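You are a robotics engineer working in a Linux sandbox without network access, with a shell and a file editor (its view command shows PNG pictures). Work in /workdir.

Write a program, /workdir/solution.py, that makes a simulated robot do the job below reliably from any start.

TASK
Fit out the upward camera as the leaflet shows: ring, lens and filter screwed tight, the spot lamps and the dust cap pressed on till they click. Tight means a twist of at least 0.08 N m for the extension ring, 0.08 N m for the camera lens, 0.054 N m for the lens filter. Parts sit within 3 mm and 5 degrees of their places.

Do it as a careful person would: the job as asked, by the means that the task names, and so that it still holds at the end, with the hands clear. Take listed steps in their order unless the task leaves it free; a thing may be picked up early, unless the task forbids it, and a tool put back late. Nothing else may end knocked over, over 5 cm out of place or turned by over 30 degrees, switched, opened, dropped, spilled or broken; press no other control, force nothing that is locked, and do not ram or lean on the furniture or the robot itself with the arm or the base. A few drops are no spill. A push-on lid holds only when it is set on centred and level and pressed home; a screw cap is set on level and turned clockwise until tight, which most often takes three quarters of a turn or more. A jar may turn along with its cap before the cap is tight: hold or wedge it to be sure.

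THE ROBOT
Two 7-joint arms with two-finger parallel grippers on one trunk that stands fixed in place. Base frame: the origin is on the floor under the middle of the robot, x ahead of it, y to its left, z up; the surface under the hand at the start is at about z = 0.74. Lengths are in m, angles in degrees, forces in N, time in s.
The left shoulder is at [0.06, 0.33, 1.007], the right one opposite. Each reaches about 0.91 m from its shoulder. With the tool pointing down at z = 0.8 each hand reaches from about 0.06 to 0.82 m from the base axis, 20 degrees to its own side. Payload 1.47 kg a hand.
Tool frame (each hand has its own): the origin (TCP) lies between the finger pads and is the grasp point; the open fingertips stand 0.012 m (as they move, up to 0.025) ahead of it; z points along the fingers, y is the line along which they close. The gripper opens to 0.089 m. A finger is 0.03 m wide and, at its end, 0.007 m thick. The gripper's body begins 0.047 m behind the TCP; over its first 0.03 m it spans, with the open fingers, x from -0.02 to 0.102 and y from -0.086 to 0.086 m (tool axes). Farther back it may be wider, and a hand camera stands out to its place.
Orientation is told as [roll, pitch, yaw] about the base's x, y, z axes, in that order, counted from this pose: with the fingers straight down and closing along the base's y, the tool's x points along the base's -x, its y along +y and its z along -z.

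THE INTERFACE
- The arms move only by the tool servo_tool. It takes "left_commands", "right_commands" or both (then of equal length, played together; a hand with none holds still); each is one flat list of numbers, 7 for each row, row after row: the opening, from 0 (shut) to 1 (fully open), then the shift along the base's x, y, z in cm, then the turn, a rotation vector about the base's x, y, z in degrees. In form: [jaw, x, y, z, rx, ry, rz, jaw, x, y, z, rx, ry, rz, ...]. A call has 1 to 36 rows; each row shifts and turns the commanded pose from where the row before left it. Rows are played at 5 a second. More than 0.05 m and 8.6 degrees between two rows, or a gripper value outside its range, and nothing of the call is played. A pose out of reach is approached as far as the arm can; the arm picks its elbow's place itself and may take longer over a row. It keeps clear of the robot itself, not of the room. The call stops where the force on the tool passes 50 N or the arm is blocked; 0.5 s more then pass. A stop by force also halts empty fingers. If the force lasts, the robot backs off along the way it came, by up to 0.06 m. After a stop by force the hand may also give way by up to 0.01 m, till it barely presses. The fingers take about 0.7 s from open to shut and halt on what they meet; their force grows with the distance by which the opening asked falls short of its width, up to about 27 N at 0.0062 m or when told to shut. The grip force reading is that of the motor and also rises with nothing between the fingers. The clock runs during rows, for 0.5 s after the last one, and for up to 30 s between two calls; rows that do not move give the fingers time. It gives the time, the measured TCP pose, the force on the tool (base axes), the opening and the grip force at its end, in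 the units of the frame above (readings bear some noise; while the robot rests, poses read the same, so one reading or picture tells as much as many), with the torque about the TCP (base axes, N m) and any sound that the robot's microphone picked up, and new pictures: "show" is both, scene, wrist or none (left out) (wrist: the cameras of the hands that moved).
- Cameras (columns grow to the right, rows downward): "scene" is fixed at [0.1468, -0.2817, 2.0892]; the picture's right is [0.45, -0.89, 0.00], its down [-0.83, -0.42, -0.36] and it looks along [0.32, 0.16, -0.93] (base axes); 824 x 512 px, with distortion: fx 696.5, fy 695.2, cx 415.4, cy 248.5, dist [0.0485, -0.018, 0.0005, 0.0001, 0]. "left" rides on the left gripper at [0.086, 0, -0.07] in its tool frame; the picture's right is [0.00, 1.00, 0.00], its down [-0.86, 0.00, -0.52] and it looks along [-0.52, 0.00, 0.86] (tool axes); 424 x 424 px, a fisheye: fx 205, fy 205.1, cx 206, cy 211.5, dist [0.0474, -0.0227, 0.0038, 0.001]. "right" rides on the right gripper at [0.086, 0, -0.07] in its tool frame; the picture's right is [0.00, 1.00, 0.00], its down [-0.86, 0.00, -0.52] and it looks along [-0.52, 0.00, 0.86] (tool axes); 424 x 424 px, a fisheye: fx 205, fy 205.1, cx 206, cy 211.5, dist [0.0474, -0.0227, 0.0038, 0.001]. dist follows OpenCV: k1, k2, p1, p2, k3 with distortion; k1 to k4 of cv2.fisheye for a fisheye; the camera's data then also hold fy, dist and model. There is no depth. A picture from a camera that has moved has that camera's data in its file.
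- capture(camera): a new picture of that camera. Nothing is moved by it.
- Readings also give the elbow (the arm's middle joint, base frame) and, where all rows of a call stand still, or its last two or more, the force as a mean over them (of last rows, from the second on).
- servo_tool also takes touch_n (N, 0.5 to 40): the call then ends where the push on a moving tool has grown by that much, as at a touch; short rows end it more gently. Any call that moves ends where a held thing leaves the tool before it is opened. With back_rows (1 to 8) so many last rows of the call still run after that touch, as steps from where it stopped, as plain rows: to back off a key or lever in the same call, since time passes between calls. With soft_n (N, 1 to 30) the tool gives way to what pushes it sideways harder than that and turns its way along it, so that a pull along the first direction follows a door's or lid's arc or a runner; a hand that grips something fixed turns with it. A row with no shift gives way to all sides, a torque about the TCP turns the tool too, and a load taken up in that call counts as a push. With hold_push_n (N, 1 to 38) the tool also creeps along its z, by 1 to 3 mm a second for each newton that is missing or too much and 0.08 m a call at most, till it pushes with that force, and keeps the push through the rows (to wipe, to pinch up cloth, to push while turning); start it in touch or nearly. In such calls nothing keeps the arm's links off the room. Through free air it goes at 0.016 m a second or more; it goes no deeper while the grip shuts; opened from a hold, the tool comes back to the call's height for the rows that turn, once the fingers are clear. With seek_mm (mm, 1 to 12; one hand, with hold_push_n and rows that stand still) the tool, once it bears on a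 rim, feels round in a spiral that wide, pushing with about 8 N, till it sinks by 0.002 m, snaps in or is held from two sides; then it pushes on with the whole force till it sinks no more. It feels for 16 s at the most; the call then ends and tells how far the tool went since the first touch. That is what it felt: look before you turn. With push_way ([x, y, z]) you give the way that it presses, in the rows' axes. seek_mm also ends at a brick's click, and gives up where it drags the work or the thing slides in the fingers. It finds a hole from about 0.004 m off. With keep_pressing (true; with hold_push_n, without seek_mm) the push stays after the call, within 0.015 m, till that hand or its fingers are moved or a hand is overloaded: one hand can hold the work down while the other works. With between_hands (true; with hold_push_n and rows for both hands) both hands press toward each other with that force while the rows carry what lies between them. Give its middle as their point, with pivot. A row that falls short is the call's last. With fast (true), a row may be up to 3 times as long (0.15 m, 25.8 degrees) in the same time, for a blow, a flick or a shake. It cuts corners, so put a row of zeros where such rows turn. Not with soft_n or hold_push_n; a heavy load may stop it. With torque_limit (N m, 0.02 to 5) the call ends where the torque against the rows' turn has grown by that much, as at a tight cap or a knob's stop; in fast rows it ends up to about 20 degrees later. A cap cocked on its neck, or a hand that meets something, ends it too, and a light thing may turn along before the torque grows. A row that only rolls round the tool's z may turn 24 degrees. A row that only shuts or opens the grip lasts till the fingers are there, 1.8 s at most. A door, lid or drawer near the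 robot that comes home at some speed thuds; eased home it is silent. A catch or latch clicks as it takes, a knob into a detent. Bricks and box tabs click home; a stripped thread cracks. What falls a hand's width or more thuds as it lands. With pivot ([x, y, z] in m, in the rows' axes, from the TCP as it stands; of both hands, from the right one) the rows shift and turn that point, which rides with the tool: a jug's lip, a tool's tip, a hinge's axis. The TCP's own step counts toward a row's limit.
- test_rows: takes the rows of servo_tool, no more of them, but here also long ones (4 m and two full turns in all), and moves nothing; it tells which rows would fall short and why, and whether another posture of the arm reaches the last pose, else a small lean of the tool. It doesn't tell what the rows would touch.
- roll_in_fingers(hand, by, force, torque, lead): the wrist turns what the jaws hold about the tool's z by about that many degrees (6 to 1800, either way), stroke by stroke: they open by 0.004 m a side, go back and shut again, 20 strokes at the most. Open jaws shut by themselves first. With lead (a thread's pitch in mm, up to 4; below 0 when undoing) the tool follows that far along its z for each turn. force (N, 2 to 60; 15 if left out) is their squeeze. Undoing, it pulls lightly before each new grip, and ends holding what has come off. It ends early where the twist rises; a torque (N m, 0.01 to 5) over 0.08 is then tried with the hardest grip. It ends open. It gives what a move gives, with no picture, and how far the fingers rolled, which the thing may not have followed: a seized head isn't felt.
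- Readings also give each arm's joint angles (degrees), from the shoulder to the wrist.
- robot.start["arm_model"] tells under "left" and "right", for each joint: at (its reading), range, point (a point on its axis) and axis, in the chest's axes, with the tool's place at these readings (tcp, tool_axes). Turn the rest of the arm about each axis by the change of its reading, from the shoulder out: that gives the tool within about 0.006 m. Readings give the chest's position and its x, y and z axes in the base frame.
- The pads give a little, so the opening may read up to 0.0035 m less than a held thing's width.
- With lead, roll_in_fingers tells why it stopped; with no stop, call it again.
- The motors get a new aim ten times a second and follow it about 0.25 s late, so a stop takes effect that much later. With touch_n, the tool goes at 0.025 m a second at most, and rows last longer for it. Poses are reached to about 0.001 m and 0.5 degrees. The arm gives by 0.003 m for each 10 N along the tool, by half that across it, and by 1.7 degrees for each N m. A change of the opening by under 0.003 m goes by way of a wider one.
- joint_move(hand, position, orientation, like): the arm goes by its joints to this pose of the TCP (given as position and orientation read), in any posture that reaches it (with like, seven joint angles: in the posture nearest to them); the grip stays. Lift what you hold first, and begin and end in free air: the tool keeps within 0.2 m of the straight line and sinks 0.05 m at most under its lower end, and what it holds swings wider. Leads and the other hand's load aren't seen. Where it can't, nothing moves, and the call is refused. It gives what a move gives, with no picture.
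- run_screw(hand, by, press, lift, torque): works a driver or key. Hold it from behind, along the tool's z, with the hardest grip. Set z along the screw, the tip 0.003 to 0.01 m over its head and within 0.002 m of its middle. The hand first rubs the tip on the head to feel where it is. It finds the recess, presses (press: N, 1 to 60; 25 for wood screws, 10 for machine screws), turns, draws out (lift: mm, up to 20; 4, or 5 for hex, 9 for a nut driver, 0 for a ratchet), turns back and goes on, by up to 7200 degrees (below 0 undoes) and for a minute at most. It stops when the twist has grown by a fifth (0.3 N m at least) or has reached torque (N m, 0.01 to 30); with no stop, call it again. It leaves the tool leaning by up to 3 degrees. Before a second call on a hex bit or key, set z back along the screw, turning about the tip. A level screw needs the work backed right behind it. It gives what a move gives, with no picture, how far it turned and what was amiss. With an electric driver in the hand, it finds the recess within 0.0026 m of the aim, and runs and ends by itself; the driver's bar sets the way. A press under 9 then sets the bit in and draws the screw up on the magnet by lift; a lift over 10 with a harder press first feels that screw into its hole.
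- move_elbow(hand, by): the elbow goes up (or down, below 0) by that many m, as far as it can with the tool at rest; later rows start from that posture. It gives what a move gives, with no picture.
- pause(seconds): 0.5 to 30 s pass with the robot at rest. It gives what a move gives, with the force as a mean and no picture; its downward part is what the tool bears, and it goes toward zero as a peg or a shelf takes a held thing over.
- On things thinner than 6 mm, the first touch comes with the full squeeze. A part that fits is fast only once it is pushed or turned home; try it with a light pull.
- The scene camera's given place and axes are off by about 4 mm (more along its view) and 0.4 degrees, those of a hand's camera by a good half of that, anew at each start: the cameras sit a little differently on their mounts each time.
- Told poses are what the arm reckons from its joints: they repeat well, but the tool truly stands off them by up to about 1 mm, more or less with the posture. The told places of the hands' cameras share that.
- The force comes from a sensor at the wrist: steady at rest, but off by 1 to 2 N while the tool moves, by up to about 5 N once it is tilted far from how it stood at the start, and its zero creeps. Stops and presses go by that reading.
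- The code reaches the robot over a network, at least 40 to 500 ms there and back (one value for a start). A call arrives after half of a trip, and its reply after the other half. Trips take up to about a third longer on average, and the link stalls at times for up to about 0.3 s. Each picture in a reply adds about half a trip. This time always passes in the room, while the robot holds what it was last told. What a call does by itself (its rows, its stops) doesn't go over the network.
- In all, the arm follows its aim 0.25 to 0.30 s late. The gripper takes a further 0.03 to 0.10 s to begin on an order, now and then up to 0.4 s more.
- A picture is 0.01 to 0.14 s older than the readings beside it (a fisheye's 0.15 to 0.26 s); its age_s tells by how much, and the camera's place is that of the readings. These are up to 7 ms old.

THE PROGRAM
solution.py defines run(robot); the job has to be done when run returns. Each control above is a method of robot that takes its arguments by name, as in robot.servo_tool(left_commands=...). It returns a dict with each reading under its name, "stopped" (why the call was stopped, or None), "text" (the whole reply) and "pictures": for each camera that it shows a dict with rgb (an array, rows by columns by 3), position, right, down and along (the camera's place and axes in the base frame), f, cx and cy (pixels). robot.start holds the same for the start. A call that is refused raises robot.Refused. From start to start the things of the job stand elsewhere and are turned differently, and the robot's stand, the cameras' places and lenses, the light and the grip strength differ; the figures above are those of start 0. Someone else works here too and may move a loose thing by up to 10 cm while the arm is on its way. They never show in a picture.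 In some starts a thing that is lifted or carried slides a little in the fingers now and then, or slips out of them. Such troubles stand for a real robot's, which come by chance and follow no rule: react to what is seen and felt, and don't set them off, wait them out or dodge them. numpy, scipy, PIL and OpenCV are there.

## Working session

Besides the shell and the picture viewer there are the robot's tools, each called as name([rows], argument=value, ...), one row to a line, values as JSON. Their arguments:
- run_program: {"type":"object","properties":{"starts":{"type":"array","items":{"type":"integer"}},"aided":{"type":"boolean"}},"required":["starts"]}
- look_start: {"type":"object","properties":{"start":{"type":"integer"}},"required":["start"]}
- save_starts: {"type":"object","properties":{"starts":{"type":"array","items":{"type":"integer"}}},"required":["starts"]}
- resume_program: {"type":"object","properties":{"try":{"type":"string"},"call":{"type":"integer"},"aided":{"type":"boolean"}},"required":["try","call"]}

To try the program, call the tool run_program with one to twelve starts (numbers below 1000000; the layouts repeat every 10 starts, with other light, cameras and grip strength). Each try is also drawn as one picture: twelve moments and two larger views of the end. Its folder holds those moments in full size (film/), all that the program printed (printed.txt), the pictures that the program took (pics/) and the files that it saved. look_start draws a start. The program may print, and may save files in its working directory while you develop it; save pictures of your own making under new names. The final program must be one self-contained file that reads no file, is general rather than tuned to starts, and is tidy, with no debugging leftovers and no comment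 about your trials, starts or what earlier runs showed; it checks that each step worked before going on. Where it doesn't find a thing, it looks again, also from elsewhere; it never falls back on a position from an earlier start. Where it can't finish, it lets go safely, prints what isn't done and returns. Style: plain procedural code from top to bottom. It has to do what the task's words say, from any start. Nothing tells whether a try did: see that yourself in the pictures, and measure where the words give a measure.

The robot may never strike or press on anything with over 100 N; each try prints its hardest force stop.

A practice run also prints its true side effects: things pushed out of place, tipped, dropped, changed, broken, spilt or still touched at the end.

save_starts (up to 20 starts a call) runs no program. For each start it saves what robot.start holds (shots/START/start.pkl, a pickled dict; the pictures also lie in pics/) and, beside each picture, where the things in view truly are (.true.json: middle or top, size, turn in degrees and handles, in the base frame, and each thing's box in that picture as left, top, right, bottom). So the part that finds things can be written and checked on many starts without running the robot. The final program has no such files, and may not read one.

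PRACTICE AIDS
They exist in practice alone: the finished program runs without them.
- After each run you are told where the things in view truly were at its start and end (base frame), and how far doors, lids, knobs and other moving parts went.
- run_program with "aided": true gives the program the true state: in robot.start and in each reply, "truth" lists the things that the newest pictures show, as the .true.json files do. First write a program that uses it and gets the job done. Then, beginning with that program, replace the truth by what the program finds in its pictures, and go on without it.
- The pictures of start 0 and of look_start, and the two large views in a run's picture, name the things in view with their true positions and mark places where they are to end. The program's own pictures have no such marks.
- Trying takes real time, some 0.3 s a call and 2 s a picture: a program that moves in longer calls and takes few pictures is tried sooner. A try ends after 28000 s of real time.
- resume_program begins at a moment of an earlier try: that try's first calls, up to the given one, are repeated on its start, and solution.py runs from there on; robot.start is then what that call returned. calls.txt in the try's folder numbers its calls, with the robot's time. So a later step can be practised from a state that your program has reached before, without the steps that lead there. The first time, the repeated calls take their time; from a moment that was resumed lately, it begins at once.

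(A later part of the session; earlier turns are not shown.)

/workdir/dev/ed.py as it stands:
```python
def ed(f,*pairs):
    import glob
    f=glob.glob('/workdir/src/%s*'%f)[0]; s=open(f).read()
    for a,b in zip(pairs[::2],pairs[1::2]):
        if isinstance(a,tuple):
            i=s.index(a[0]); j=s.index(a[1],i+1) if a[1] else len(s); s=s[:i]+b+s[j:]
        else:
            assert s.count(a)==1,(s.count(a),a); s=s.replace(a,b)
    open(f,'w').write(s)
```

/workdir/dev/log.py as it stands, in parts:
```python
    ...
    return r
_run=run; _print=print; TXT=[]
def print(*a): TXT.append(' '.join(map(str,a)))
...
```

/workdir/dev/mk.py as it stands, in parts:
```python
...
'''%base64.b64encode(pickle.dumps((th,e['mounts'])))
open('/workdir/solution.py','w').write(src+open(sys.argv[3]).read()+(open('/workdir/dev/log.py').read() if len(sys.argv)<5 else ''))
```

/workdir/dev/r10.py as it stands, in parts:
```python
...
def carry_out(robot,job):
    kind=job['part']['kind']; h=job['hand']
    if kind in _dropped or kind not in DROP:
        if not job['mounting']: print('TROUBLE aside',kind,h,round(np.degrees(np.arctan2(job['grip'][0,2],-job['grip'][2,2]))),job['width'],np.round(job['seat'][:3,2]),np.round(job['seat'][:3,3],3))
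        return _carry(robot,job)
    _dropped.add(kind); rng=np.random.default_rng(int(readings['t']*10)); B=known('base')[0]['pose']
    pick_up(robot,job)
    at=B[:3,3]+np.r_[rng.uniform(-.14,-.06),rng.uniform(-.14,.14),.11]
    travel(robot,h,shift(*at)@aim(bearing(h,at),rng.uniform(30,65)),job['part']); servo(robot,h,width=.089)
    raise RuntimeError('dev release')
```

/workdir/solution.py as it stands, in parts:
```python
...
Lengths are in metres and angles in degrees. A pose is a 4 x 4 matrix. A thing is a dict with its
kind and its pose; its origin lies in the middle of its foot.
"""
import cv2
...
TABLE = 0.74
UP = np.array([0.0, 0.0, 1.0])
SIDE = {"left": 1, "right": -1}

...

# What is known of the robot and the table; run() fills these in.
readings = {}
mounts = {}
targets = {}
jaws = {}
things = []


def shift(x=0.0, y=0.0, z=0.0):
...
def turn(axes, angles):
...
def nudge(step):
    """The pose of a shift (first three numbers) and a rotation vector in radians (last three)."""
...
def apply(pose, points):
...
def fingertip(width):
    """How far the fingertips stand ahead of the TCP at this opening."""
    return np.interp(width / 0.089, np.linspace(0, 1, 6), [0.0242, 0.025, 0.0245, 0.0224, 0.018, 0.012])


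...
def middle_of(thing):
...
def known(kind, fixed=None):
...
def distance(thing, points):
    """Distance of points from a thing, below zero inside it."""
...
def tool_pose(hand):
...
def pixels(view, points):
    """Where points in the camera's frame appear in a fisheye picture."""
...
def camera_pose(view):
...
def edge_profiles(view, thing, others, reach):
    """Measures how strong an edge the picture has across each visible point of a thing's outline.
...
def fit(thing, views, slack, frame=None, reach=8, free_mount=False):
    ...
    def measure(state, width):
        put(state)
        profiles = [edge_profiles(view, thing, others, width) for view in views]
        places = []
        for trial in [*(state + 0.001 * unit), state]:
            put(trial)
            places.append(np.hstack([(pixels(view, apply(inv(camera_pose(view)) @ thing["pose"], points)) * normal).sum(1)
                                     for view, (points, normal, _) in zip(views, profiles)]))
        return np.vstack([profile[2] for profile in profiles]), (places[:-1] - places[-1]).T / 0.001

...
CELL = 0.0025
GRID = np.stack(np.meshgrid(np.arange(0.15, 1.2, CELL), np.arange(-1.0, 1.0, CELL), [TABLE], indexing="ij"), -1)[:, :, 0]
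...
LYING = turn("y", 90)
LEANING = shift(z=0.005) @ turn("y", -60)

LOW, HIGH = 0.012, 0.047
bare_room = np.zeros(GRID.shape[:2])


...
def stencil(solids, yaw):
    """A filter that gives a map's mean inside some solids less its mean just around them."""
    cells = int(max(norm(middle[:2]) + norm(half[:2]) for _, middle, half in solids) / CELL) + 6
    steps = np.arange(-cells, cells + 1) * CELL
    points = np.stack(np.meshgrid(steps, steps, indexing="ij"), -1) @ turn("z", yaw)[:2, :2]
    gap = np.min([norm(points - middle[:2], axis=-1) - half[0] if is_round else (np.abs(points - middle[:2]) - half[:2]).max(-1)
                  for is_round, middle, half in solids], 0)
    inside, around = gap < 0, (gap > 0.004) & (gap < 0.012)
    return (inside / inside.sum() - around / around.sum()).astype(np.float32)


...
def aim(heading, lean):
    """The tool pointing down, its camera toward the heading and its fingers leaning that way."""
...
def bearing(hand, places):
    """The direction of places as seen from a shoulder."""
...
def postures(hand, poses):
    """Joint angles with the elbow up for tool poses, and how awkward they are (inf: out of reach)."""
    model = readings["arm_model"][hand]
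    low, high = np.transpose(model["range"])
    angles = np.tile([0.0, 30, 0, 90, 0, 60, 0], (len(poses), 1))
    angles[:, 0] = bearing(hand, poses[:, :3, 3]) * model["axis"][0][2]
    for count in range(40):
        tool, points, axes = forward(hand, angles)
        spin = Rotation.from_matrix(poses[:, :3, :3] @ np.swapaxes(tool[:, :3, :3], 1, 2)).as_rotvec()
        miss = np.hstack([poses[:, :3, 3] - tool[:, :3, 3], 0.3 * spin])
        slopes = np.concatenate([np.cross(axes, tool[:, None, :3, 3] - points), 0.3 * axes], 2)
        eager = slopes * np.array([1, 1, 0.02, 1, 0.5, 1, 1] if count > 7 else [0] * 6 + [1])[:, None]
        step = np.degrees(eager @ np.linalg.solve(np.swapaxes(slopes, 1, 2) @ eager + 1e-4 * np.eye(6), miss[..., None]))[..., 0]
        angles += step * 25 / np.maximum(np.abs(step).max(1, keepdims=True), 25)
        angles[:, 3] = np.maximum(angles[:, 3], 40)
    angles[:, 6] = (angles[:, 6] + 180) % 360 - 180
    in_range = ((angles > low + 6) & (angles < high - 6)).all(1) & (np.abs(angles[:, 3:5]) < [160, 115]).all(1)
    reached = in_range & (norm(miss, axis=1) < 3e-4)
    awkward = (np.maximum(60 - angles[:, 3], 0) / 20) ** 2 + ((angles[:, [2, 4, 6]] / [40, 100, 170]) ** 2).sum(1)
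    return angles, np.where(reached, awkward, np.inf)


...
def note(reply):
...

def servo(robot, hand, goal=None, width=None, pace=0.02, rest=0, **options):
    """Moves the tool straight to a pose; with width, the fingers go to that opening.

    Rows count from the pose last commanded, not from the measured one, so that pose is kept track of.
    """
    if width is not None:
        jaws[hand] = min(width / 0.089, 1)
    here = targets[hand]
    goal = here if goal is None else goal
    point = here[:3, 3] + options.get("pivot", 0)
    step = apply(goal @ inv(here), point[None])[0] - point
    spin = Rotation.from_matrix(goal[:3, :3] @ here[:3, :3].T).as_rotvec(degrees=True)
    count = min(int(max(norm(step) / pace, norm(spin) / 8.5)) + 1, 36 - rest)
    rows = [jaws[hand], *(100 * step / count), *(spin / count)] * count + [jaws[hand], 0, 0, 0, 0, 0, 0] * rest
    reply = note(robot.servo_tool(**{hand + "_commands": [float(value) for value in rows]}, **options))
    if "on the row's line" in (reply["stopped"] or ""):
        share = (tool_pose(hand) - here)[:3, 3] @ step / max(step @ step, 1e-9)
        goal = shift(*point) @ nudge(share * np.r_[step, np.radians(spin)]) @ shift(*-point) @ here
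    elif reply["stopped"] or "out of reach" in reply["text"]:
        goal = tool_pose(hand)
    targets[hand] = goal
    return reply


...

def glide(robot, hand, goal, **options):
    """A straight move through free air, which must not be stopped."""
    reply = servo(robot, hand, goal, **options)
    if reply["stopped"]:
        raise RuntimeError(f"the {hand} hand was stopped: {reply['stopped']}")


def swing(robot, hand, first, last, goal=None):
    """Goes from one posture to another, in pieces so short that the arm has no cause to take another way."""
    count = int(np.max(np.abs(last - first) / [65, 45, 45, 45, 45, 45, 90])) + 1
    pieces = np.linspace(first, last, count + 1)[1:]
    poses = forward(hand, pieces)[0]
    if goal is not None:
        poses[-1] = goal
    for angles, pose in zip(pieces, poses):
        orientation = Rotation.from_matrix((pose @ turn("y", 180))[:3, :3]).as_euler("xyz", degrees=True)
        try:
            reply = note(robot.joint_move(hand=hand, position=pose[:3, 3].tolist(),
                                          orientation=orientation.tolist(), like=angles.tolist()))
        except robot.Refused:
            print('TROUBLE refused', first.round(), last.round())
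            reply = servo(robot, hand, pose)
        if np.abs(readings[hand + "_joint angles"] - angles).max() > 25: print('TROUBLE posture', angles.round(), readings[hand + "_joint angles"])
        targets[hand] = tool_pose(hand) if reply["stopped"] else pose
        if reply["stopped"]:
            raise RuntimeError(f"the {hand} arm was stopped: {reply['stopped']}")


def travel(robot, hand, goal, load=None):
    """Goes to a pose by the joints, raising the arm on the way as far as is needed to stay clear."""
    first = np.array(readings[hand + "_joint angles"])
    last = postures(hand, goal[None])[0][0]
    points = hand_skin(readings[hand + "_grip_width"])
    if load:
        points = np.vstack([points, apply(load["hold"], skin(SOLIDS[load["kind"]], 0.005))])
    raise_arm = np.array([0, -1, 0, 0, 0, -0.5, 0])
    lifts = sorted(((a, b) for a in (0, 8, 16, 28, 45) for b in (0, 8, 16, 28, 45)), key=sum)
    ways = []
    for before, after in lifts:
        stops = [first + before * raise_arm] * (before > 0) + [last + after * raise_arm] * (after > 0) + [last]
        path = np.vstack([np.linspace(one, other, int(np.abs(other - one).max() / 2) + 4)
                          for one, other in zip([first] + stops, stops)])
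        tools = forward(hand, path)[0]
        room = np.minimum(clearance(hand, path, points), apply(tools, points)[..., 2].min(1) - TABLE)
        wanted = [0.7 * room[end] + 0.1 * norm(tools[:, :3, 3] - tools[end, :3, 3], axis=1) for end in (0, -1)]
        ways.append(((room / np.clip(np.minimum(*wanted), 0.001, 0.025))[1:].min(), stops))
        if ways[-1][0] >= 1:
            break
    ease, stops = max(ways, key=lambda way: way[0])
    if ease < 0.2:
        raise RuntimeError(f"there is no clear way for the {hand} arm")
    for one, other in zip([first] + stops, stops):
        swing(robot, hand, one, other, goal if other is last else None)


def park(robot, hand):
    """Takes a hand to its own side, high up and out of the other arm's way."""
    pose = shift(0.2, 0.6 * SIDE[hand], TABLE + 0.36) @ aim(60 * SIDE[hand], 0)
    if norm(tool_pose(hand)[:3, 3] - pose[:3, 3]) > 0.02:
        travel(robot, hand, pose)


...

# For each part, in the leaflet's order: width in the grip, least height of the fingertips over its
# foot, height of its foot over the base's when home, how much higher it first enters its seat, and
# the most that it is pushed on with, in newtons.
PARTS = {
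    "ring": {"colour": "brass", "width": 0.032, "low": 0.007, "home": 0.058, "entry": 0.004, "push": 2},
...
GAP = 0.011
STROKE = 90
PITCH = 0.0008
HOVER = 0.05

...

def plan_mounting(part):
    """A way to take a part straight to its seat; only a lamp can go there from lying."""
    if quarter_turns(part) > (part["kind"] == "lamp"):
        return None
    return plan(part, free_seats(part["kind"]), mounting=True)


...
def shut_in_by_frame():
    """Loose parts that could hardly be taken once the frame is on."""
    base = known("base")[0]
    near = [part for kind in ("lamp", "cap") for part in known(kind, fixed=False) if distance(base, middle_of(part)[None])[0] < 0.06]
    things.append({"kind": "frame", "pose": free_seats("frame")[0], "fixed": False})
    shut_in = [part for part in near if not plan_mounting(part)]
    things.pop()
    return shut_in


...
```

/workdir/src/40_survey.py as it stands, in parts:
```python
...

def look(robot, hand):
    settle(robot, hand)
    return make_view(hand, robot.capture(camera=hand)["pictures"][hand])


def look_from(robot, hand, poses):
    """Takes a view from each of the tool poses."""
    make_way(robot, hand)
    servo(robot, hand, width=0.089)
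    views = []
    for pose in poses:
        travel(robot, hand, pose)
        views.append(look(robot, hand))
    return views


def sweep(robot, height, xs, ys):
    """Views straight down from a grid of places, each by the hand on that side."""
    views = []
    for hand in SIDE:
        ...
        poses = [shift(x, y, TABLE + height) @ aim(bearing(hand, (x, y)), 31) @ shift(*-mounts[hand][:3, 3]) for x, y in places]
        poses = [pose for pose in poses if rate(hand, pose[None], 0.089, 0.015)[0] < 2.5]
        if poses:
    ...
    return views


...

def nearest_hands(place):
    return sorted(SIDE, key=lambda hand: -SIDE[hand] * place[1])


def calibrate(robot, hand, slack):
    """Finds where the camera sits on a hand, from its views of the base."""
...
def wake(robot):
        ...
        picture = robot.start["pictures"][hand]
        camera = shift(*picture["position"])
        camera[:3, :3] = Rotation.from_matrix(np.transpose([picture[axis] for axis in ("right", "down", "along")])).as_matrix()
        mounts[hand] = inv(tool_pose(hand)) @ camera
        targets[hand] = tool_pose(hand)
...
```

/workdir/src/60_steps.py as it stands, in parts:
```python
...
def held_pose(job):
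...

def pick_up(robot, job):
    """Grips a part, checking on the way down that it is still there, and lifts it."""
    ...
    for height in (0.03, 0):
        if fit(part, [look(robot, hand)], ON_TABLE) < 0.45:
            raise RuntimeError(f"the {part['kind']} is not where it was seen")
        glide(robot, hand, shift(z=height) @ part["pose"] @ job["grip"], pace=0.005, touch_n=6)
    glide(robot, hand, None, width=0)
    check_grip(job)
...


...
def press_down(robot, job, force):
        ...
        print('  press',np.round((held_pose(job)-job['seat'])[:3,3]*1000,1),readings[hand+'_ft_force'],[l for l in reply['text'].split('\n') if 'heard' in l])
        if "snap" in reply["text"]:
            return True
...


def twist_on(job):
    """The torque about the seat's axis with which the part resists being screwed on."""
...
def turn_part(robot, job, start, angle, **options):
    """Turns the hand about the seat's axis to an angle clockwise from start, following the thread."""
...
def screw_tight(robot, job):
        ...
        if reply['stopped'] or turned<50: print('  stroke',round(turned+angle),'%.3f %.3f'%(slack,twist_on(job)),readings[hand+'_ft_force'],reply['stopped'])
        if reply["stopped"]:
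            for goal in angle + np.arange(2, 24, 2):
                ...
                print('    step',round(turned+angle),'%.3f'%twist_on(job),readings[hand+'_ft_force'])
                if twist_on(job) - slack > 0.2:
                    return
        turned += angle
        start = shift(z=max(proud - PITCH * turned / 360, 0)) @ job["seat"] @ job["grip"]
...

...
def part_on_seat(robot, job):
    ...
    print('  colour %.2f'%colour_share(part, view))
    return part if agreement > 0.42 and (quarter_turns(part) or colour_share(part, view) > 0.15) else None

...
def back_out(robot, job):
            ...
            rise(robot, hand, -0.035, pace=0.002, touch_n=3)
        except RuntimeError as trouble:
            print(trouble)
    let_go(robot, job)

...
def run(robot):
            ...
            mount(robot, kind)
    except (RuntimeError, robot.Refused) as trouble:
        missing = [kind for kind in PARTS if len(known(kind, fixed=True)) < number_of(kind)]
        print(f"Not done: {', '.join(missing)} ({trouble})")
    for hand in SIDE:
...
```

```bash
cd /workdir && awk 'length>120{print FILENAME":"FNR": "$0}' src/*.py | cut -c1-200; grep -n "print" src/*.py | cut -c1-110; python - <<'E'
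import glob,re,collections,numpy as np
S=collections.defaultdict(list)
for f in glob.glob('runs/02[4-8]_*/log.txt'):
    L=open(f).read().split('\n'); k=None
    for i,l in enumerate(L):
        m=re.match(r'(ring|lens|filter) (left|right)',l)
        if m: k=m[1]
        if l.startswith('    step') and not L[i+1].startswith('    step'): S[k].append([float(x) for x in l.split()[1:3]])
for k,v in S.items(): v=np.array(v); print(k,len(v),np.percentile(v[:,0],[0,50,100]),np.percentile(v[:,1],[0,50,90,100]))
E
grep -h -A4 "stroke 10" runs/024_start4[1345]/log.txt | grep -v "fit\|colour\|right \(0\|10\)\|left \(0\|10\)" | cut -c1-50 | paste - - - - | head -14; grep -l crack runs/*/log.txt runs/*/printed.txt
```

```text
src/10_pictures.py:94:             places.append(np.hstack([(pixels(view, apply(inv(camera_pose(view)) @ thing["pose"], points)) * normal).sum(1)
src/20_finding.py:4: GRID = np.stack(np.meshgrid(np.arange(0.15, 1.2, CELL), np.arange(-1.0, 1.0, CELL), [TABLE], indexing="ij"), -1)[:, :, 0]
src/20_finding.py:23:     ("leaflet", LEANING, range(0, 360, 3), [("pale", LOW, patch(0.03, 0.21, 0.03)), ("table", LOW, patch(0.008, 0.21, -0.008))]),
src/20_finding.py:35:     ("lamp", shift(-0.028, 0, 0.011) @ LYING, range(0, 360, 10), [("metal", LOW, patch(0.019, 0.01)), ("brass", LOW, patch(0.004, 0.004, -0.024))]),
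src/20_finding.py:93:     gap = np.min([norm(points - middle[:2], axis=-1) - half[0] if is_round else (np.abs(points - middle[:2]) - half[:2]).max(-1)
src/20_finding.py:224:     contours, _ = cv2.findContours(cv2.erode(bare, np.ones((7, 7), np.uint8)), cv2.RETR_EXTERNAL, cv2.CHAIN_APPROX_SIMPLE)
src/30_arm.py:49:         step = np.degrees(eager @ np.linalg.solve(np.swapaxes(slopes, 1, 2) @ eager + 1e-4 * np.eye(6), miss[..., None]))[..., 0]
src/30_arm.py:153:         if np.abs(readings[hand + "_joint angles"] - angles).max() > 25: print('TROUBLE posture', angles.round(), readings[hand + "_joint angles"])
src/40_survey.py:23:         places = [(x, y) for row, y in enumerate(sorted(ys, key=abs)) for x in xs[::(-1) ** row] if (y >= 0) == (hand == "left")]
src/40_survey.py:24:         poses = [shift(x, y, TABLE + height) @ aim(bearing(hand, (x, y)), 31) @ shift(*-mounts[hand][:3, 3]) for x, y in places]
src/40_survey.py:111:         camera[:3, :3] = Rotation.from_matrix(np.transpose([picture[axis] for axis in ("right", "down", "along")])).as_matrix()
src/50_planning.py:89:     return [seat for seat in seats if all(norm((seat - part["pose"])[:3, 3]) > 0.02 for part in known(kind, fixed=True))]
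src/50_planning.py:116:     near = [part for kind in ("lamp", "cap") for part in known(kind, fixed=False) if distance(base, middle_of(part)[None])[0] < 0.06]
src/60_steps.py:83:         print('  press',np.round((held_pose(job)-job['seat'])[:3,3]*1000,1),readings[hand+'_ft_force'],[l for l in reply['text'].split('\n') if 'heard' in l])
src/60_steps.py:116:         if reply['stopped'] or turned<50: print('  stroke',round(turned+angle),'%.3f %.3f'%(slack,twist_on(job)),readings[hand+'_ft_force'],reply['stopped'])
src/60_steps.py:163:     print(kind, job['hand'], round(np.degrees(np.arctan2(job['grip'][0,2],-job['grip'][2,2]))), job['width'], job['mounting'], readings['t'])
src/60_steps.py:214:             raise RuntimeError(f"no {kind} can be taken" if known(kind, fixed=False) else f"no loose {kind} is in sight")
src/20_finding.py:26:    ("book", shift(), range(0, 180, 5), [("print", LOW, patch(0.105, 0.074))]),
src/20_finding.py:63:            "print": (neutral & (light > -0.25)) | (green < -0.6),
src/30_arm.py:151:            print('TROUBLE refused', first.round(), last.round())
src/30_arm.py:153:        if np.abs(readings[hand + "_joint angles"] - angles).max() > 25: print('TROUBLE post
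src/60_steps.py:83:        print('  press',np.round((held_pose(job)-job['seat'])[:3,3]*1000,1),readings[hand+'
src/60_steps.py:116:        if reply['stopped'] or turned<50: print('  stroke',round(turned+angle),'%.3f %.3f'
src/60_steps.py:121:                print('    step',round(turned+angle),'%.3f'%twist_on(job),readings[hand+'_
src/60_steps.py:156:    print('  colour %.2f'%colour_share(part, view))
src/60_steps.py:163:    print(kind, job['hand'], round(np.degrees(np.arctan2(job['grip'][0,2],-job['grip'][2,2
src/60_steps.py:167:        print('TROUBLE second set_on')
src/60_steps.py:189:            print(trouble)
src/60_steps.py:218:            print('TROUBLE', readings['t'], kind, trouble)
src/60_steps.py:235:        print(f"Not done: {', '.join(missing)} ({trouble})")
src/60_steps.py:240:            print(f"The {hand} hand stays where it is: {trouble}")
ring 18 [1072.  1081.5 1097. ] [0.207  0.29   0.3518 0.389 ]
lens 16 [1079. 1081. 1083.] [0.249 0.394 0.448 0.508]
filter 16 [1080. 1081. 1087.] [0.216  0.2905 0.5245 0.588 ]
  stroke 1075 0.010 -0.150 [1.3, -0.1, 0.7] stoppe	    step 1076 0.148 [-1.8, -1.8, 6.8]	    step 1078 0.148 [-2.7, -2.0, 6.8]	    step 1080 0.208 [-2.4, -2.2, 6.5]
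    step 1082 0.196 [-1.6, -2.3, 6.5]	--	  stroke 1080 0.020 -0.080 [0.6, -0.3, 0.6] stoppe	    step 1081 0.419 [-1.1, -2.7, 5.7]
filter right 20 True 456.6	--	  stroke 1081 0.030 0.010 [0.1, 0.3, 1.0] stopped 	    step 1082 0.530 [-2.2, -1.6, 6.3]
frame left 30 True 593.2	--	  stroke 1079 0.021 -0.140 [0.6, 0.7, 1.1] stopped	    step 1080 0.219 [-3.5, -0.1, 8.4]
    step 1082 0.338 [-3.4, -0.8, 7.9]	--	  stroke 1080 0.020 -0.140 [0.5, 0.4, 0.5] stopped	    step 1081 0.249 [-2.8, -0.7, 8.8]
--	  stroke 1079 0.001 -0.100 [0.1, -0.4, 0.8] stoppe	    step 1080 0.249 [-2.4, -0.5, 5.4]	frame right 30 True 602.0
--	  stroke 1072 -0.000 -0.119 [1.5, 0.0, 0.0] stoppe	    step 1074 0.160 [-0.1, -0.6, 4.0]	    step 1075 0.159 [-0.3, -0.6, 4.2]
    step 1077 0.389 [-0.2, -1.0, 4.3]	--	  stroke 1074 -0.006 -0.130 [0.5, -0.5, 0.4] stopp	    step 1075 0.142 [-4.4, 1.9, 6.7]
    step 1077 0.143 [-5.3, 2.5, 8.5]	    step 1079 0.163 [-5.2, 2.9, 8.0]	    step 1081 0.441 [-4.0, 2.2, 6.5]	--
  stroke 1079 0.003 -0.091 [1.2, -0.7, -0.1] stopp	    step 1080 0.282 [-4.0, 1.7, 7.7]	frame left 30 True 666.1	--
  stroke 1067 0.020 -0.120 [-0.2, -1.2, 1.2] stopp	    step 1068 0.170 [-3.6, 1.0, 7.1]	    step 1070 0.160 [-2.8, 0.6, 6.7]	    step 1072 0.290 [-3.0, 0.7, 6.7]
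--	  stroke 1076 0.020 -0.130 [0.4, -0.4, 1.4] stoppe	    step 1077 0.141 [-1.8, 0.7, 5.6]	    step 1079 0.261 [-1.8, 0.6, 5.5]
--	  stroke 1080 0.020 -0.080 [0.8, -0.5, 1.4] stoppe	    step 1081 0.299 [-1.4, 0.4, 5.2]	lamp right 20 False 661.3
```

```bash
cd /workdir && sed -n 348,362p runs/026_start42/calls.txt | paste -s; grep -B5 -m1 "^frame" runs/026_start42/log.txt | cut -c1-90; grep "^filter" runs/026_start42/log.txt; python - <<'E'
exec(open('dev/ed.py').read())
ed('00','''    return np.interp(width / 0.089,''','''    return np.interp(width / OPEN,''','''SIDE = {''','''OPEN = 0.089
SIDE = {''',
'''kind and its pose; its origin lies in the middle of its foot.
''','''kind, its pose (the origin lies in the middle of its foot) and whether it is fixed.
''',
'''# What is known of the robot and the table; run() fills these in.
readings = {}
mounts = {}
targets = {}
jaws = {}
things = []
''','''readings = {}  # the robot's newest readings
mounts = {}  # for each hand, its camera's pose in the tool's frame
targets = {}  # for each hand, the pose last commanded
jaws = {}  # for each hand, the opening last commanded
things = []  # all that has been found on the table or mounted
''')
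ed('10',('            places.append(np.hstack','        return np.vstack([profile'),'''            at = [pixels(view, apply(inv(camera_pose(view)) @ thing["pose"], edge)) for view, edge in zip(views, edges)]
            places.append((np.vstack(at) * np.vstack(normals)).sum(1))
''','''        profiles = [edge_profiles(view, thing, others, width) for view in views]
''','''        edges, normals, strengths = zip(*(edge_profiles(view, thing, others, width) for view in views))
''','np.vstack([profile[2] for profile in profiles])','np.vstack(strengths)')
ed('20',('GRID = ','ON_TABLE'),'''GRID = np.dstack(np.broadcast_arrays(np.arange(0.15, 1.2, CELL)[:, None], np.arange(-1.0, 1.0, CELL), TABLE))
''',
'''LEANING = shift(z=0.005) @ turn("y", -60)

LOW, HIGH = 0.012, 0.047
bare_room = np.zeros(GRID.shape[:2])
''','''LEANING = shift(z=0.005) @ turn("y", -60)
LOW, HIGH = 0.012, 0.047

bare_room = np.zeros(GRID.shape[:2])  # how far the table is bare round each cell of the grid
''',
'''range(0, 360, 3), [("pale"''','''range(0, 360, 3),
     [("pale"''',
'''range(0, 360, 10), [("metal"''','''range(0, 360, 10),
     [("metal"''',
'[("print", LOW','[("cover", LOW','"print": (neutral','"cover": (neutral',
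('    points = np.stack(np.meshgrid(steps, steps, indexing','    inside, around'),'''    points = np.stack(np.meshgrid(steps, steps, indexing="ij"), -1) @ turn("z", yaw)[:2, :2]
    gap = np.inf
    for is_round, middle, half in solids:
        offset = np.abs(points - middle[:2])
        gap = np.minimum(gap, norm(offset, axis=-1) - half[0] if is_round else (offset - half[:2]).max(-1))
''',
'''    contours, _ = cv2.findContours(cv2.erode(bare, np.ones((7, 7), np.uint8)), cv2''','''    bare = cv2.erode(bare, np.ones((7, 7), np.uint8))
    contours, _ = cv2.findContours(bare, cv2''')
ed('30',('        step = np.degrees(eager','        angles += step'),'''        pull = np.linalg.solve(np.swapaxes(slopes, 1, 2) @ eager + 1e-4 * np.eye(6), miss[..., None])
        step = np.degrees(eager @ pull)[..., 0]
''',
'''            print('TROUBLE refused', first.round(), last.round())
''','',
('        if np.abs(readings[hand + "_joint angles"] - angles)','        targets[hand] = tool_pose(hand) if'),'',
'pace=0.02, rest=0, **','pace=0.02, **','36 - rest','36',' + [jaws[hand], 0, 0, 0, 0, 0, 0] * rest','','width / 0.089','width / OPEN',
'def glide(robot, hand, goal, **options)','def glide(robot, hand, goal=None, **options)',
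('def travel(','    first = np.array(readings'),'''def route(hand, goal, load=None):
    """The postures on the way to a pose, with the arm raised as far as is needed; None if no way is clear."""
''',
'''        stops = [first + before * raise_arm] * (before > 0) + [last + after * raise_arm] * (after > 0) + [last]
''','''        raised = [first + before * raise_arm] * (before > 0) + [last + after * raise_arm] * (after > 0)
        stops = [first, *raised, last]
''',
'''                          for one, other in zip([first] + stops, stops)])''','''                          for one, other in zip(stops, stops[1:])])''',
('    if ease < 0.2','def park'),'''    return stops if ease >= 0.2 else None


def travel(robot, hand, goal, load=None):
    """Goes to a pose by the joints, clear of all things."""
    stops = route(hand, goal, load)
    if not stops:
        raise RuntimeError(f"there is no clear way for the {hand} arm")
    for one, other in zip(stops, stops[1:]):
        swing(robot, hand, one, other, goal if other is stops[-1] else None)


''')
ed('40','''    """Takes a view from each of the tool poses."""''','''    """Takes a view from each of the tool poses to which the way is clear."""''',
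'''        travel(robot, hand, pose)
        views.append(look(robot, hand))
''','''        if route(hand, pose):
            travel(robot, hand, pose)
            views.append(look(robot, hand))
''',
('''    views = []
    for hand in SIDE:
        places''','        poses = [pose for pose'),'''    places = [(x, y) for row, y in enumerate(sorted(ys, key=abs)) for x in xs[::(-1) ** row]]
    views = []
    for hand in SIDE:
        poses = [shift(*place, TABLE + height) @ aim(bearing(hand, place), 31) @ shift(*-mounts[hand][:3, 3])
                 for place in places if nearest_hands(place)[0] == hand]
''',
('        camera = shift(*picture','        mounts[hand] = inv'),'''        axes = np.transpose([picture["right"], picture["down"], picture["along"]])
        camera = nudge(np.r_[picture["position"], Rotation.from_matrix(axes).as_rotvec()])
''',
'''def nearest_hands(place):
    return sorted(SIDE, key=lambda hand: -SIDE[hand] * place[1])


''','',
'''def look(robot, hand):''','''def nearest_hands(place):
    return sorted(SIDE, key=lambda hand: -SIDE[hand] * place[1])


def look(robot, hand):''')
s=open('src/40_survey.py').read().replace('0.089','OPEN'); open('src/40_survey.py','w').write(s)
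ed('50',('    return [seat for seat in seats','def plan_mounting'),'''    taken = [part["pose"] for part in known(kind, fixed=True)]
    return [seat for seat in seats if all(norm((seat - pose)[:3, 3]) > 0.02 for pose in taken)]


''',
('    near = [part for kind in','    things.append({"kind": "frame"'),'''    near = [part for part in known("lamp") + known("cap") if distance(base, middle_of(part)[None])[0] < 0.06]
''',
('# For each part, in the','PARTS = {'),'''# For each part, in the leaflet's order: its colour, its width in the grip, the least height of the
# fingertips over its foot, the height of its foot over the base's when home, how much higher it first
# enters its seat, and the most that it is pushed on with, in newtons.
''')
ed('60',("        print('  press'",'        if "snap"'),'',
("        if reply['stopped'] or turned<50",'        if reply["stopped"]:'),'',
("                print('    step'",'                if twist_on'),'',
("    print('  colour",'    return part if agreement'),'',
("    print(kind, job['hand']",'    pick_up(robot, job)'),'',
"        print('TROUBLE second set_on')\n",'',
'''                if twist_on(job) - slack > 0.2:
                    return
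''','''                if twist_on(job) - slack > TIGHT:
                    if turned + angle < 270:
                        raise RuntimeError(f"the {kind} jams before it is home")
                    return
''',
'''        except RuntimeError as trouble:
            print(trouble)
''','''        except (RuntimeError, robot.Refused) as trouble:
            print(f"The {job['part']['kind']} could not be put back: {trouble}")
''',
'''        except RuntimeError as trouble:
            print('TROUBLE', readings['t'], kind, trouble)
''','''        except (RuntimeError, robot.Refused) as trouble:
            print(f"The {kind} needs another attempt: {trouble}")
''')
s=open('src/60_steps.py').read().replace('hand, None, width','hand, width'); open('src/60_steps.py','w').write(s)
ed('50','''STROKE = 90
''','''STROKE = 90
TIGHT = 0.2
''')
s=open('dev/log.py').read()
s=s.replace("_run=run;","""_co=carry_out
def carry_out(robot,job):
    print('' if job['mounting'] else 'TROUBLE aside',job['part']['kind'], job['hand'], round(np.degrees(np.arctan2(job['grip'][0,2],-job['grip'][2,2]))), round(job['width'],3), np.round(job['seat'][:3,2]), readings['t']); return _co(robot,job)
_pd=press_down
def press_down(robot,job,force):
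    r=_pd(robot,job,force); print('  press',r,np.round((held_pose(job)-job['seat'])[:3,3]*1000,1),readings[job['hand']+'_ft_force']); return r
_so=set_on
def set_on(robot,job):
    r=_so(robot,job)
    if not r: print('TROUBLE set_on failed',job['part']['kind'],readings['t'])
    return r
_st=screw_tight
def screw_tight(robot,job):
    _st(robot,job); print('  tight',job['part']['kind'],'%.3f'%twist_on(job))
_cs=part_on_seat
def part_on_seat(robot,job):
    r=_cs(robot,job); print('  on_seat',bool(r)); return r
_run=run;""")
open('dev/log.py','w').write(s)
s=open('dev/r10.py').read(); s='\n'.join(l for l in s.split('\n') if 'TROUBLE aside' not in l); open('dev/r10.py','w').write(s)
E
awk 'length>120{print FILENAME":"FNR": "$0}' src/*.py | cut -c1-200
cat src/*.py > solution.py; cat >> solution.py <<'E'
def run(robot):
    note(robot.start); hand=min(SIDE,key=lambda h:abs(readings[h+'_position'][1])); targets[hand]=tool_pose(hand); jaws[hand]=0
    seat=shift(.64,-.01,.857); job=dict(hand=hand,seat=seat,part=dict(hold=inv(tool_pose(hand))@seat)); start=shift(z=.002)@targets[hand]
    print(readings[hand+'_grip_width'])
    for a in range(2,26,2):
        r,ang=turn_part(robot,job,start,a); print(a,round(ang,1),round(twist_on(job),2),[l for l in r['text'].split('\n') if 'heard' in l])
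E
```

```text
348 674.5 s servo_tool	349 677.5 s servo_tool	350 679.3 s servo_tool	351 682.3 s servo_tool	352 684.0 s servo_tool	353 687.0 s servo_tool	354 688.2 s servo_tool	355 691.5 s servo_tool	356 692.6 s servo_tool	357 694.2 s servo_tool	358 696.3 s servo_tool	359 697.6 s pause	360 697.9 s capture	361 704.4 s joint_move	362 706.3 s joint_move
  stroke 90 0.028 0.005 [-4.3, 2.7, 3.2] None
  stroke 1080 0.000 -0.070 [-0.4, 0.3, 1.1] stopped in row 11 (left hand): the torque grew
    step 1080 0.369 [-2.5, 0.6, 5.1]
  fit#30 t698 l filter q0.69 d [-0.5  0.1 -0.8] [ 0. -0.  0.]
  colour 0.86
frame right 30 True 697.6
filter left 0 True 552.3
src/60_steps.py:210:             raise RuntimeError(f"no {kind} can be taken" if known(kind, fixed=False) else f"no loose {kind} is in sight")
```

resume_program(try="026_start42", call=356)

```text
start 42: the program ran to its end; ended at 705 s after 12 calls; force stops 0; side effects: uc filter is still touched; picture: runs/029_start42/film.png
truly, at the start (base frame, m): lamp frame middle [0.616, -0.308, 0.746], turned -178.0 degrees; extension ring middle [0.679, 0.122, 0.749], turned 92.0 degrees; camera lens middle [0.673, 0.264, 0.764], turned 58.0 degrees; lens filter middle [0.62, 0.132, 0.747], turned -74.0 degrees; spot lamp middle [0.749, 0.067, 0.763], turned 153.0 degrees; spot lamp middle [0.714, -0.271, 0.763], turned -116.0 degrees; spot lamp middle [0.669, -0.118, 0.763], turned -92.0 degrees; spot lamp middle [0.807, -0.031, 0.763], turned -147.0 degrees; dust cap middle [0.753, 0.138, 0.746], turned -49.0 degrees
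truly, at the end (base frame, m): lamp frame middle [0.616, -0.308, 0.746], turned -178.0 degrees; extension ring middle [0.64, -0.01, 0.807], turned 122.0 degrees; camera lens middle [0.64, -0.01, 0.836], turned 88.0 degrees; lens filter middle [0.64, -0.01, 0.865], turned -44.0 degrees; spot lamp middle [0.749, 0.067, 0.763], turned 153.0 degrees; spot lamp middle [0.714, -0.271, 0.763], turned -116.0 degrees; spot lamp middle [0.669, -0.118, 0.763], turned -92.0 degrees; spot lamp middle [0.807, -0.031, 0.763], turned -147.0 degrees; dust cap middle [0.753, 0.138, 0.746], turned -49.0 degrees; lamp holder middle [0.78, -0.25, 0.748], turned -90.0 degrees; leaflet middle [0.965, -0.035, 0.873], turned -93.0 degrees
0.0356
2 1.9 0.46 []
4 4.2 0.42 []
6 6.0 0.4 []
8 8.1 0.36 []
10 10.6 0.28 []
12 12.5 0.35 []
14 14.2 0.34 []
16 16.2 0.43 []
18 18.0 0.49 []
20 19.9 0.58 []
22 22.4 0.42 []
24 24.4 0.37 []
```

```bash
cd /workdir && python - <<'E'
exec(open('dev/ed.py').read())
s=open('src/60_steps.py').read()
if 'can be taken" if' in s:
    ed('60','''            raise RuntimeError(f"no {kind} can be taken" if known(kind, fixed=False) else f"no loose {kind} is in sight")
''','''            raise RuntimeError(f"no loose {kind} can be {'gripped' if known(kind, fixed=False) else 'found'}")
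''')
E
cat src/*.py > solution.py && python -c "exec(open('solution.py').read())" && grep -n "print" solution.py | cut -c1-120; wc -l solution.py; OMP_NUM_THREADS=1 python dev/t13.py cap | cut -c1-130
```

```text
1212:            print(f"The {job['part']['kind']} could not be put back: {trouble}")
1241:            print(f"The {kind} needs another attempt: {trouble}")
1258:        print(f"Not done: {', '.join(missing)} ({trouble})")
1263:            print(f"The {hand} hand stays where it is: {trouble}")
1263 solution.py
cap [0.0015 0.0015 0.0003] 21 q old/new med [0.95 0.95] p10 [0.9  0.89] diff [0.   0.   0.01] move new [0.28 0.15 0.06] old [0.28 
cap [0.0003 0.0001 0.0003] 20 q old/new med [0.75 0.75] p10 [0.66 0.66] diff [0. 0. 0.] move new [0.06 0.04 0.15] old [0.06 0.04 0
cap [0.002  0.0002 0.003 ] 20 q old/new med [0.73 0.73] p10 [0.67 0.67] diff [0. 0. 0.] move new [0.67 0.43 1.04] old [0.67 0.43 1
cap [0.001 0.001 0.002] 10 q old/new med [0.89 0.89] p10 [0.84 0.83] diff [0.02 0.02 0.04] move new [0.23 0.2  0.52] old [0.24 0.2
```

run_program(starts=[100,101,102,103,104,105,106,107,108,109])

```text
start 100: the program ran to its end; ended at 873 s after 519 calls; force stops 0; side effects: none; picture: runs/030_start100/film.png
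truly, at the start (base frame, m): lamp frame middle [0.462, -0.18, 0.746], turned -20.0 degrees; extension ring middle [0.742, -0.029, 0.749], turned -44.0 degrees; camera lens middle [0.689, 0.286, 0.764], turned 95.0 degrees; lens filter middle [0.6, -0.071, 0.747], turned -26.0 degrees; spot lamp middle [0.707, 0.101, 0.763], turned -127.0 degrees; spot lamp middle [0.609, -0.128, 0.763], turned -30.0 degrees; spot lamp middle [0.608, -0.267, 0.763], turned 162.0 degrees; spot lamp middle [0.885, -0.24, 0.763], turned -51.0 degrees; dust cap middle [0.436, 0.166, 0.746], turned 111.0 degrees; lamp holder middle [0.73, -0.2, 0.748], turned -90.0 degrees
truly, at the end (base frame, m): lamp frame middle [0.59, 0.04, 0.808], turned 0.0 degrees; extension ring middle [0.59, 0.04, 0.807], turned 1.0 degrees; camera lens middle [0.59, 0.04, 0.836], turned 110.0 degrees; lens filter middle [0.59, 0.04, 0.865], turned -11.0 degrees; spot lamp middle [0.642, 0.04, 0.829], turned -127.0 degrees; spot lamp middle [0.59, 0.092, 0.829], turned 29.0 degrees; spot lamp middle [0.538, 0.04, 0.829], turned 177.0 degrees; spot lamp middle [0.59, -0.012, 0.829], turned 9.0 degrees; dust cap middle [0.59, 0.04, 0.873], turned 111.0 degrees

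start 101: the program ran to its end; ended at 964 s after 538 calls; force stops 0; side effects: none; picture: runs/030_start101/film.png
truly, at the start (base frame, m): lamp frame middle [0.705, 0.318, 0.746], turned 9.0 degrees; extension ring middle [0.711, -0.209, 0.749], turned 107.0 degrees; camera lens middle [0.635, -0.242, 0.764], turned 127.0 degrees; lens filter middle [0.566, 0.009, 0.747], turned 143.0 degrees; spot lamp middle [0.693, -0.105, 0.763], turned -86.0 degrees; spot lamp middle [0.713, 0.13, 0.763], turned -51.0 degrees; spot lamp middle [0.68, 0.191, 0.763], turned 77.0 degrees; spot lamp middle [0.561, 0.112, 0.763], turned 54.0 degrees; dust cap middle [0.726, -0.39, 0.746], turned -1.0 degrees; leaflet middle [0.416, -0.018, 0.873], turned 88.0 degrees; black antistatic tote middle [0.39, -0.42, 0.767], turned 87.0 degrees; lamp holder middle [0.57, 0.25, 0.748], turned 90.0 degrees; price list book middle [0.39, 0.43, 0.748], turned 94.0 degrees
truly, at the end (base frame, m): lamp frame middle [0.71, 0.01, 0.808], turned 0.0 degrees; extension ring middle [0.71, 0.01, 0.807], turned 166.0 degrees; camera lens middle [0.71, 0.01, 0.836], turned -173.0 degrees; lens filter middle [0.71, 0.01, 0.865], turned -97.0 degrees; spot lamp middle [0.762, 0.01, 0.829], turned -100.0 degrees; spot lamp middle [0.71, 0.062, 0.829], turned -111.0 degrees; spot lamp middle [0.658, 0.01, 0.829], turned 78.0 degrees; spot lamp middle [0.71, -0.042, 0.829], turned 99.0 degrees; dust cap middle [0.71, 0.01, 0.873], turned 29.0 degrees; black antistatic tote middle [0.39, -0.42, 0.767], turned 87.0 degrees; price list book middle [0.39, 0.43, 0.748], turned 94.0 degrees
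The filter needs another attempt: the filter is not where it was seen

start 102: the program ran to its end; ended at 895 s after 517 calls; force stops 0; side effects: none; picture: runs/030_start102/film.png
truly, at the start (base frame, m): lamp frame middle [0.616, -0.308, 0.746], turned -178.0 degrees; extension ring middle [0.679, 0.122, 0.749], turned 92.0 degrees; camera lens middle [0.673, 0.264, 0.764], turned 58.0 degrees; lens filter middle [0.62, 0.132, 0.747], turned -74.0 degrees; spot lamp middle [0.749, 0.067, 0.763], turned 153.0 degrees; spot lamp middle [0.714, -0.271, 0.763], turned -116.0 degrees; spot lamp middle [0.669, -0.118, 0.763], turned -92.0 degrees; spot lamp middle [0.807, -0.031, 0.763], turned -147.0 degrees; dust cap middle [0.753, 0.138, 0.746], turned -49.0 degrees
truly, at the end (base frame, m): lamp frame middle [0.64, -0.01, 0.808], turned 180.0 degrees; extension ring middle [0.64, -0.01, 0.807], turned 122.0 degrees; camera lens middle [0.64, -0.01, 0.836], turned 73.0 degrees; lens filter middle [0.64, -0.01, 0.865], turned -45.0 degrees; spot lamp middle [0.692, -0.01, 0.829], turned 154.0 degrees; spot lamp middle [0.588, -0.01, 0.829], turned -101.0 degrees; spot lamp middle [0.64, 0.042, 0.829], turned -78.0 degrees; spot lamp middle [0.64, -0.062, 0.829], turned -73.0 degrees; dust cap middle [0.64, -0.01, 0.873], turned -65.0 degrees

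start 103: the program ran to its end; ended at 918 s after 498 calls; force stops 0; side effects: none; picture: runs/030_start103/film.png
truly, at the start (base frame, m): lamp frame middle [0.48, -0.533, 0.746], turned -7.0 degrees; extension ring middle [0.449, -0.404, 0.749], turned -88.0 degrees; camera lens middle [0.55, -0.088, 0.764], turned -67.0 degrees; lens filter middle [0.694, -0.358, 0.747], turned 56.0 degrees; spot lamp middle [0.583, -0.678, 0.763], turned 119.0 degrees; spot lamp middle [0.696, -0.665, 0.751], turned -86.0 degrees; spot lamp middle [0.65, -0.519, 0.751], turned -75.0 degrees; spot lamp middle [0.665, -0.728, 0.763], turned -107.0 degrees; dust cap middle [0.687, -0.048, 0.746], turned 109.0 degrees
truly, at the end (base frame, m): lamp frame middle [0.59, -0.36, 0.808], turned 0.0 degrees; extension ring middle [0.59, -0.36, 0.807], turned -29.0 degrees; camera lens middle [0.59, -0.36, 0.836], turned -52.0 degrees; lens filter middle [0.59, -0.36, 0.865], turned 101.0 degrees; spot lamp middle [0.642, -0.36, 0.829], turned 150.0 degrees; spot lamp middle [0.59, -0.412, 0.829], turned 164.0 degrees; spot lamp middle [0.59, -0.308, 0.829], turned 40.0 degrees; spot lamp middle [0.538, -0.36, 0.829], turned -77.0 degrees; dust cap middle [0.59, -0.36, 0.873], turned 79.0 degrees

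start 104: the program ran to its end; ended at 1098 s after 609 calls; force stops 0; side effects: none; picture: runs/030_start104/film.png
truly, at the start (base frame, m): lamp frame middle [0.539, -0.153, 0.746], turned -102.0 degrees; extension ring middle [0.637, 0.336, 0.749], turned 177.0 degrees; camera lens middle [0.62, 0.267, 0.764], turned -138.0 degrees; lens filter middle [0.757, 0.268, 0.747], turned 36.0 degrees; spot lamp middle [0.753, 0.084, 0.763], turned 41.0 degrees; spot lamp middle [0.715, 0.187, 0.763], turned 76.0 degrees; spot lamp middle [0.724, -0.2, 0.763], turned -95.0 degrees; spot lamp middle [0.713, -0.02, 0.763], turned 35.0 degrees; dust cap middle [0.543, 0.19, 0.746], turned -126.0 degrees
truly, at the end (base frame, m): lamp frame middle [0.64, 0.09, 0.808], turned -90.0 degrees; extension ring middle [0.64, 0.09, 0.807], turned -171.0 degrees; camera lens middle [0.64, 0.09, 0.836], turned -123.0 degrees; spot lamp middle [0.64, 0.142, 0.829], turned -64.0 degrees; spot lamp middle [0.692, 0.09, 0.829], turned 30.0 degrees; spot lamp middle [0.588, 0.09, 0.829], turned -95.0 degrees; spot lamp middle [0.64, 0.038, 0.829], turned -10.0 degrees; dust cap middle [0.64, 0.09, 0.873], turned -65.0 degrees
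The frame needs another attempt: the left hand was stopped: stopped in row 10 (left hand): the held thing left the tool; the commanded pose is now the measured one
The frame needs another attempt: the frame is not where it was seen

start 105: the program ran to its end; ended at 951 s after 547 calls; force stops 0; side effects: none; picture: runs/030_start105/film.png
truly, at the start (base frame, m): lamp frame middle [0.511, -0.122, 0.746], turned 175.0 degrees; extension ring middle [0.719, 0.168, 0.749], turned 71.0 degrees; camera lens middle [0.642, 0.181, 0.764], turned 113.0 degrees; lens filter middle [0.519, 0.162, 0.747], turned 153.0 degrees; spot lamp middle [0.541, 0.027, 0.771], turned 154.0 degrees; spot lamp middle [0.753, -0.018, 0.763], turned 105.0 degrees; spot lamp middle [0.635, -0.212, 0.751], turned -84.0 degrees; spot lamp middle [0.656, -0.282, 0.763], turned 53.0 degrees; dust cap middle [0.388, 0.166, 0.746], turned 168.0 degrees
truly, at the end (base frame, m): lamp frame middle [0.59, 0.04, 0.808], turned 180.0 degrees; extension ring middle [0.59, 0.04, 0.807], turned 100.0 degrees; camera lens middle [0.59, 0.04, 0.836], turned 143.0 degrees; spot lamp middle [0.642, 0.04, 0.829], turned -146.0 degrees; spot lamp middle [0.59, 0.092, 0.829], turned 166.0 degrees; spot lamp middle [0.59, -0.012, 0.829], turned -70.0 degrees; spot lamp middle [0.538, 0.04, 0.829], turned 68.0 degrees; dust cap middle [0.59, 0.04, 0.873], turned 168.0 degrees

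start 106: the program ran to its end; ended at 1013 s after 539 calls; force stops 0; side effects: none; picture: runs/030_start106/film.png
truly, at the start (base frame, m): lamp frame middle [0.486, -0.167, 0.746], turned 63.0 degrees; extension ring middle [0.598, 0.342, 0.749], turned -15.0 degrees; camera lens middle [0.67, 0.308, 0.764], turned 7.0 degrees; lens filter middle [0.712, 0.218, 0.747], turned -122.0 degrees; spot lamp middle [0.757, -0.159, 0.751], turned -106.0 degrees; spot lamp middle [0.724, -0.047, 0.763], turned 62.0 degrees; spot lamp middle [0.629, -0.326, 0.763], turned -143.0 degrees; spot lamp middle [0.7, 0.088, 0.763], turned -127.0 degrees; dust cap middle [0.565, 0.164, 0.746], turned 159.0 degrees; lamp holder middle [0.701, -0.167, 0.748], turned -92.0 degrees
truly, at the end (base frame, m): lamp frame middle [0.59, 0.04, 0.808], turned 90.0 degrees; extension ring middle [0.59, 0.04, 0.807], turned 0.0 degrees; camera lens middle [0.59, 0.04, 0.836], turned 22.0 degrees; lens filter middle [0.59, 0.04, 0.865], turned -92.0 degrees; spot lamp middle [0.59, -0.012, 0.829], turned -1.0 degrees; spot lamp middle [0.59, 0.092, 0.829], turned 107.0 degrees; spot lamp middle [0.538, 0.04, 0.829], turned -128.0 degrees; spot lamp middle [0.642, 0.04, 0.829], turned -128.0 degrees; dust cap middle [0.59, 0.04, 0.873], turned 114.0 degrees

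start 107: the program ran to its end; ended at 1298 s after 727 calls; force stops 0; side effects: none; picture: runs/030_start107/film.png
truly, at the start (base frame, m): lamp frame middle [0.504, -0.218, 0.746], turned 2.0 degrees; extension ring middle [0.657, 0.181, 0.749], turned -65.0 degrees; camera lens middle [0.6, 0.256, 0.764], turned -18.0 degrees; lens filter middle [0.728, 0.028, 0.747], turned -118.0 degrees; spot lamp middle [0.492, 0.12, 0.763], turned -47.0 degrees; spot lamp middle [0.676, -0.319, 0.763], turned 178.0 degrees; spot lamp middle [0.661, -0.089, 0.763], turned -124.0 degrees; spot lamp middle [0.649, -0.189, 0.763], turned -100.0 degrees; dust cap middle [0.441, 0.056, 0.746], turned 98.0 degrees; lamp holder middle [0.73, -0.2, 0.748], turned -90.0 degrees
truly, at the end (base frame, m): lamp frame middle [0.59, 0.04, 0.808], turned 90.0 degrees; extension ring middle [0.59, 0.04, 0.807], turned 39.0 degrees; camera lens middle [0.59, 0.04, 0.836], turned 34.0 degrees; spot lamp middle [0.642, 0.04, 0.829], turned -47.0 degrees; spot lamp middle [0.59, 0.092, 0.829], turned -108.0 degrees; spot lamp middle [0.538, 0.04, 0.829], turned -124.0 degrees; spot lamp middle [0.59, -0.012, 0.829], turned -41.0 degrees; dust cap middle [0.59, 0.04, 0.873], turned 115.0 degrees
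The ring needs another attempt: the left arm was stopped: stopped (left hand): the held thing left the tool; the commanded pose is now the measured one
The lens needs another attempt: the left arm was stopped: stopped (left hand): the held thing left the tool; the commanded pose is now the measured one

start 108: the program ran to its end; ended at 941 s after 554 calls; force stops 0; side effects: none; picture: runs/030_start108/film.png
truly, at the start (base frame, m): lamp frame middle [0.538, -0.253, 0.746], turned -74.0 degrees; extension ring middle [0.68, 0.13, 0.749], turned 88.0 degrees; camera lens middle [0.641, 0.201, 0.764], turned 170.0 degrees; lens filter middle [0.721, 0.061, 0.747], turned 176.0 degrees; spot lamp middle [0.732, 0.177, 0.763], turned 144.0 degrees; spot lamp middle [0.581, -0.088, 0.763], turned -14.0 degrees; spot lamp middle [0.662, -0.129, 0.763], turned 157.0 degrees; spot lamp middle [0.516, -0.092, 0.763], turned -114.0 degrees; dust cap middle [0.529, 0.227, 0.746], turned 43.0 degrees; lamp holder middle [0.73, -0.2, 0.748], turned -90.0 degrees
truly, at the end (base frame, m): lamp frame middle [0.59, 0.04, 0.808], turned -90.0 degrees; extension ring middle [0.59, 0.04, 0.807], turned 88.0 degrees; camera lens middle [0.59, 0.04, 0.836], turned -160.0 degrees; spot lamp middle [0.59, -0.012, 0.829], turned 114.0 degrees; spot lamp middle [0.538, 0.04, 0.829], turned 16.0 degrees; spot lamp middle [0.59, 0.092, 0.829], turned -143.0 degrees; spot lamp middle [0.642, 0.04, 0.829], turned -84.0 degrees; dust cap middle [0.59, 0.04, 0.873], turned 28.0 degrees
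The filter needs another attempt: the filter is not where it was seen

start 109: the program ran to its end; ended at 1189 s after 638 calls; force stops 0; side effects: none; picture: runs/030_start109/film.png
truly, at the start (base frame, m): lamp frame middle [0.403, -0.221, 0.746], turned 95.0 degrees; extension ring middle [0.648, 0.277, 0.749], turned -149.0 degrees; camera lens middle [0.668, 0.058, 0.764], turned 133.0 degrees; lens filter middle [0.742, 0.125, 0.747], turned -178.0 degrees; spot lamp middle [0.686, -0.161, 0.763], turned 87.0 degrees; spot lamp middle [0.761, -0.437, 0.763], turned -24.0 degrees; spot lamp middle [0.638, -0.271, 0.763], turned -54.0 degrees; spot lamp middle [0.664, -0.053, 0.763], turned 36.0 degrees; dust cap middle [0.547, 0.171, 0.746], turned 54.0 degrees; lamp holder middle [0.73, -0.3, 0.748], turned -90.0 degrees
truly, at the end (base frame, m): lamp frame middle [0.59, -0.06, 0.808], turned 90.0 degrees; extension ring middle [0.59, -0.06, 0.807], turned -134.0 degrees; camera lens middle [0.59, -0.06, 0.836], turned -97.0 degrees; spot lamp middle [0.538, -0.06, 0.829], turned 87.0 degrees; spot lamp middle [0.59, -0.112, 0.829], turned 66.0 degrees; spot lamp middle [0.59, -0.008, 0.829], turned 21.0 degrees; spot lamp middle [0.642, -0.06, 0.829], turned 6.0 degrees; dust cap middle [0.59, -0.06, 0.873], turned 39.0 degrees
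The lens needs another attempt: the left hand was stopped: stopped in row 11 (left hand): the held thing left the tool; the commanded pose is now the measured one
```

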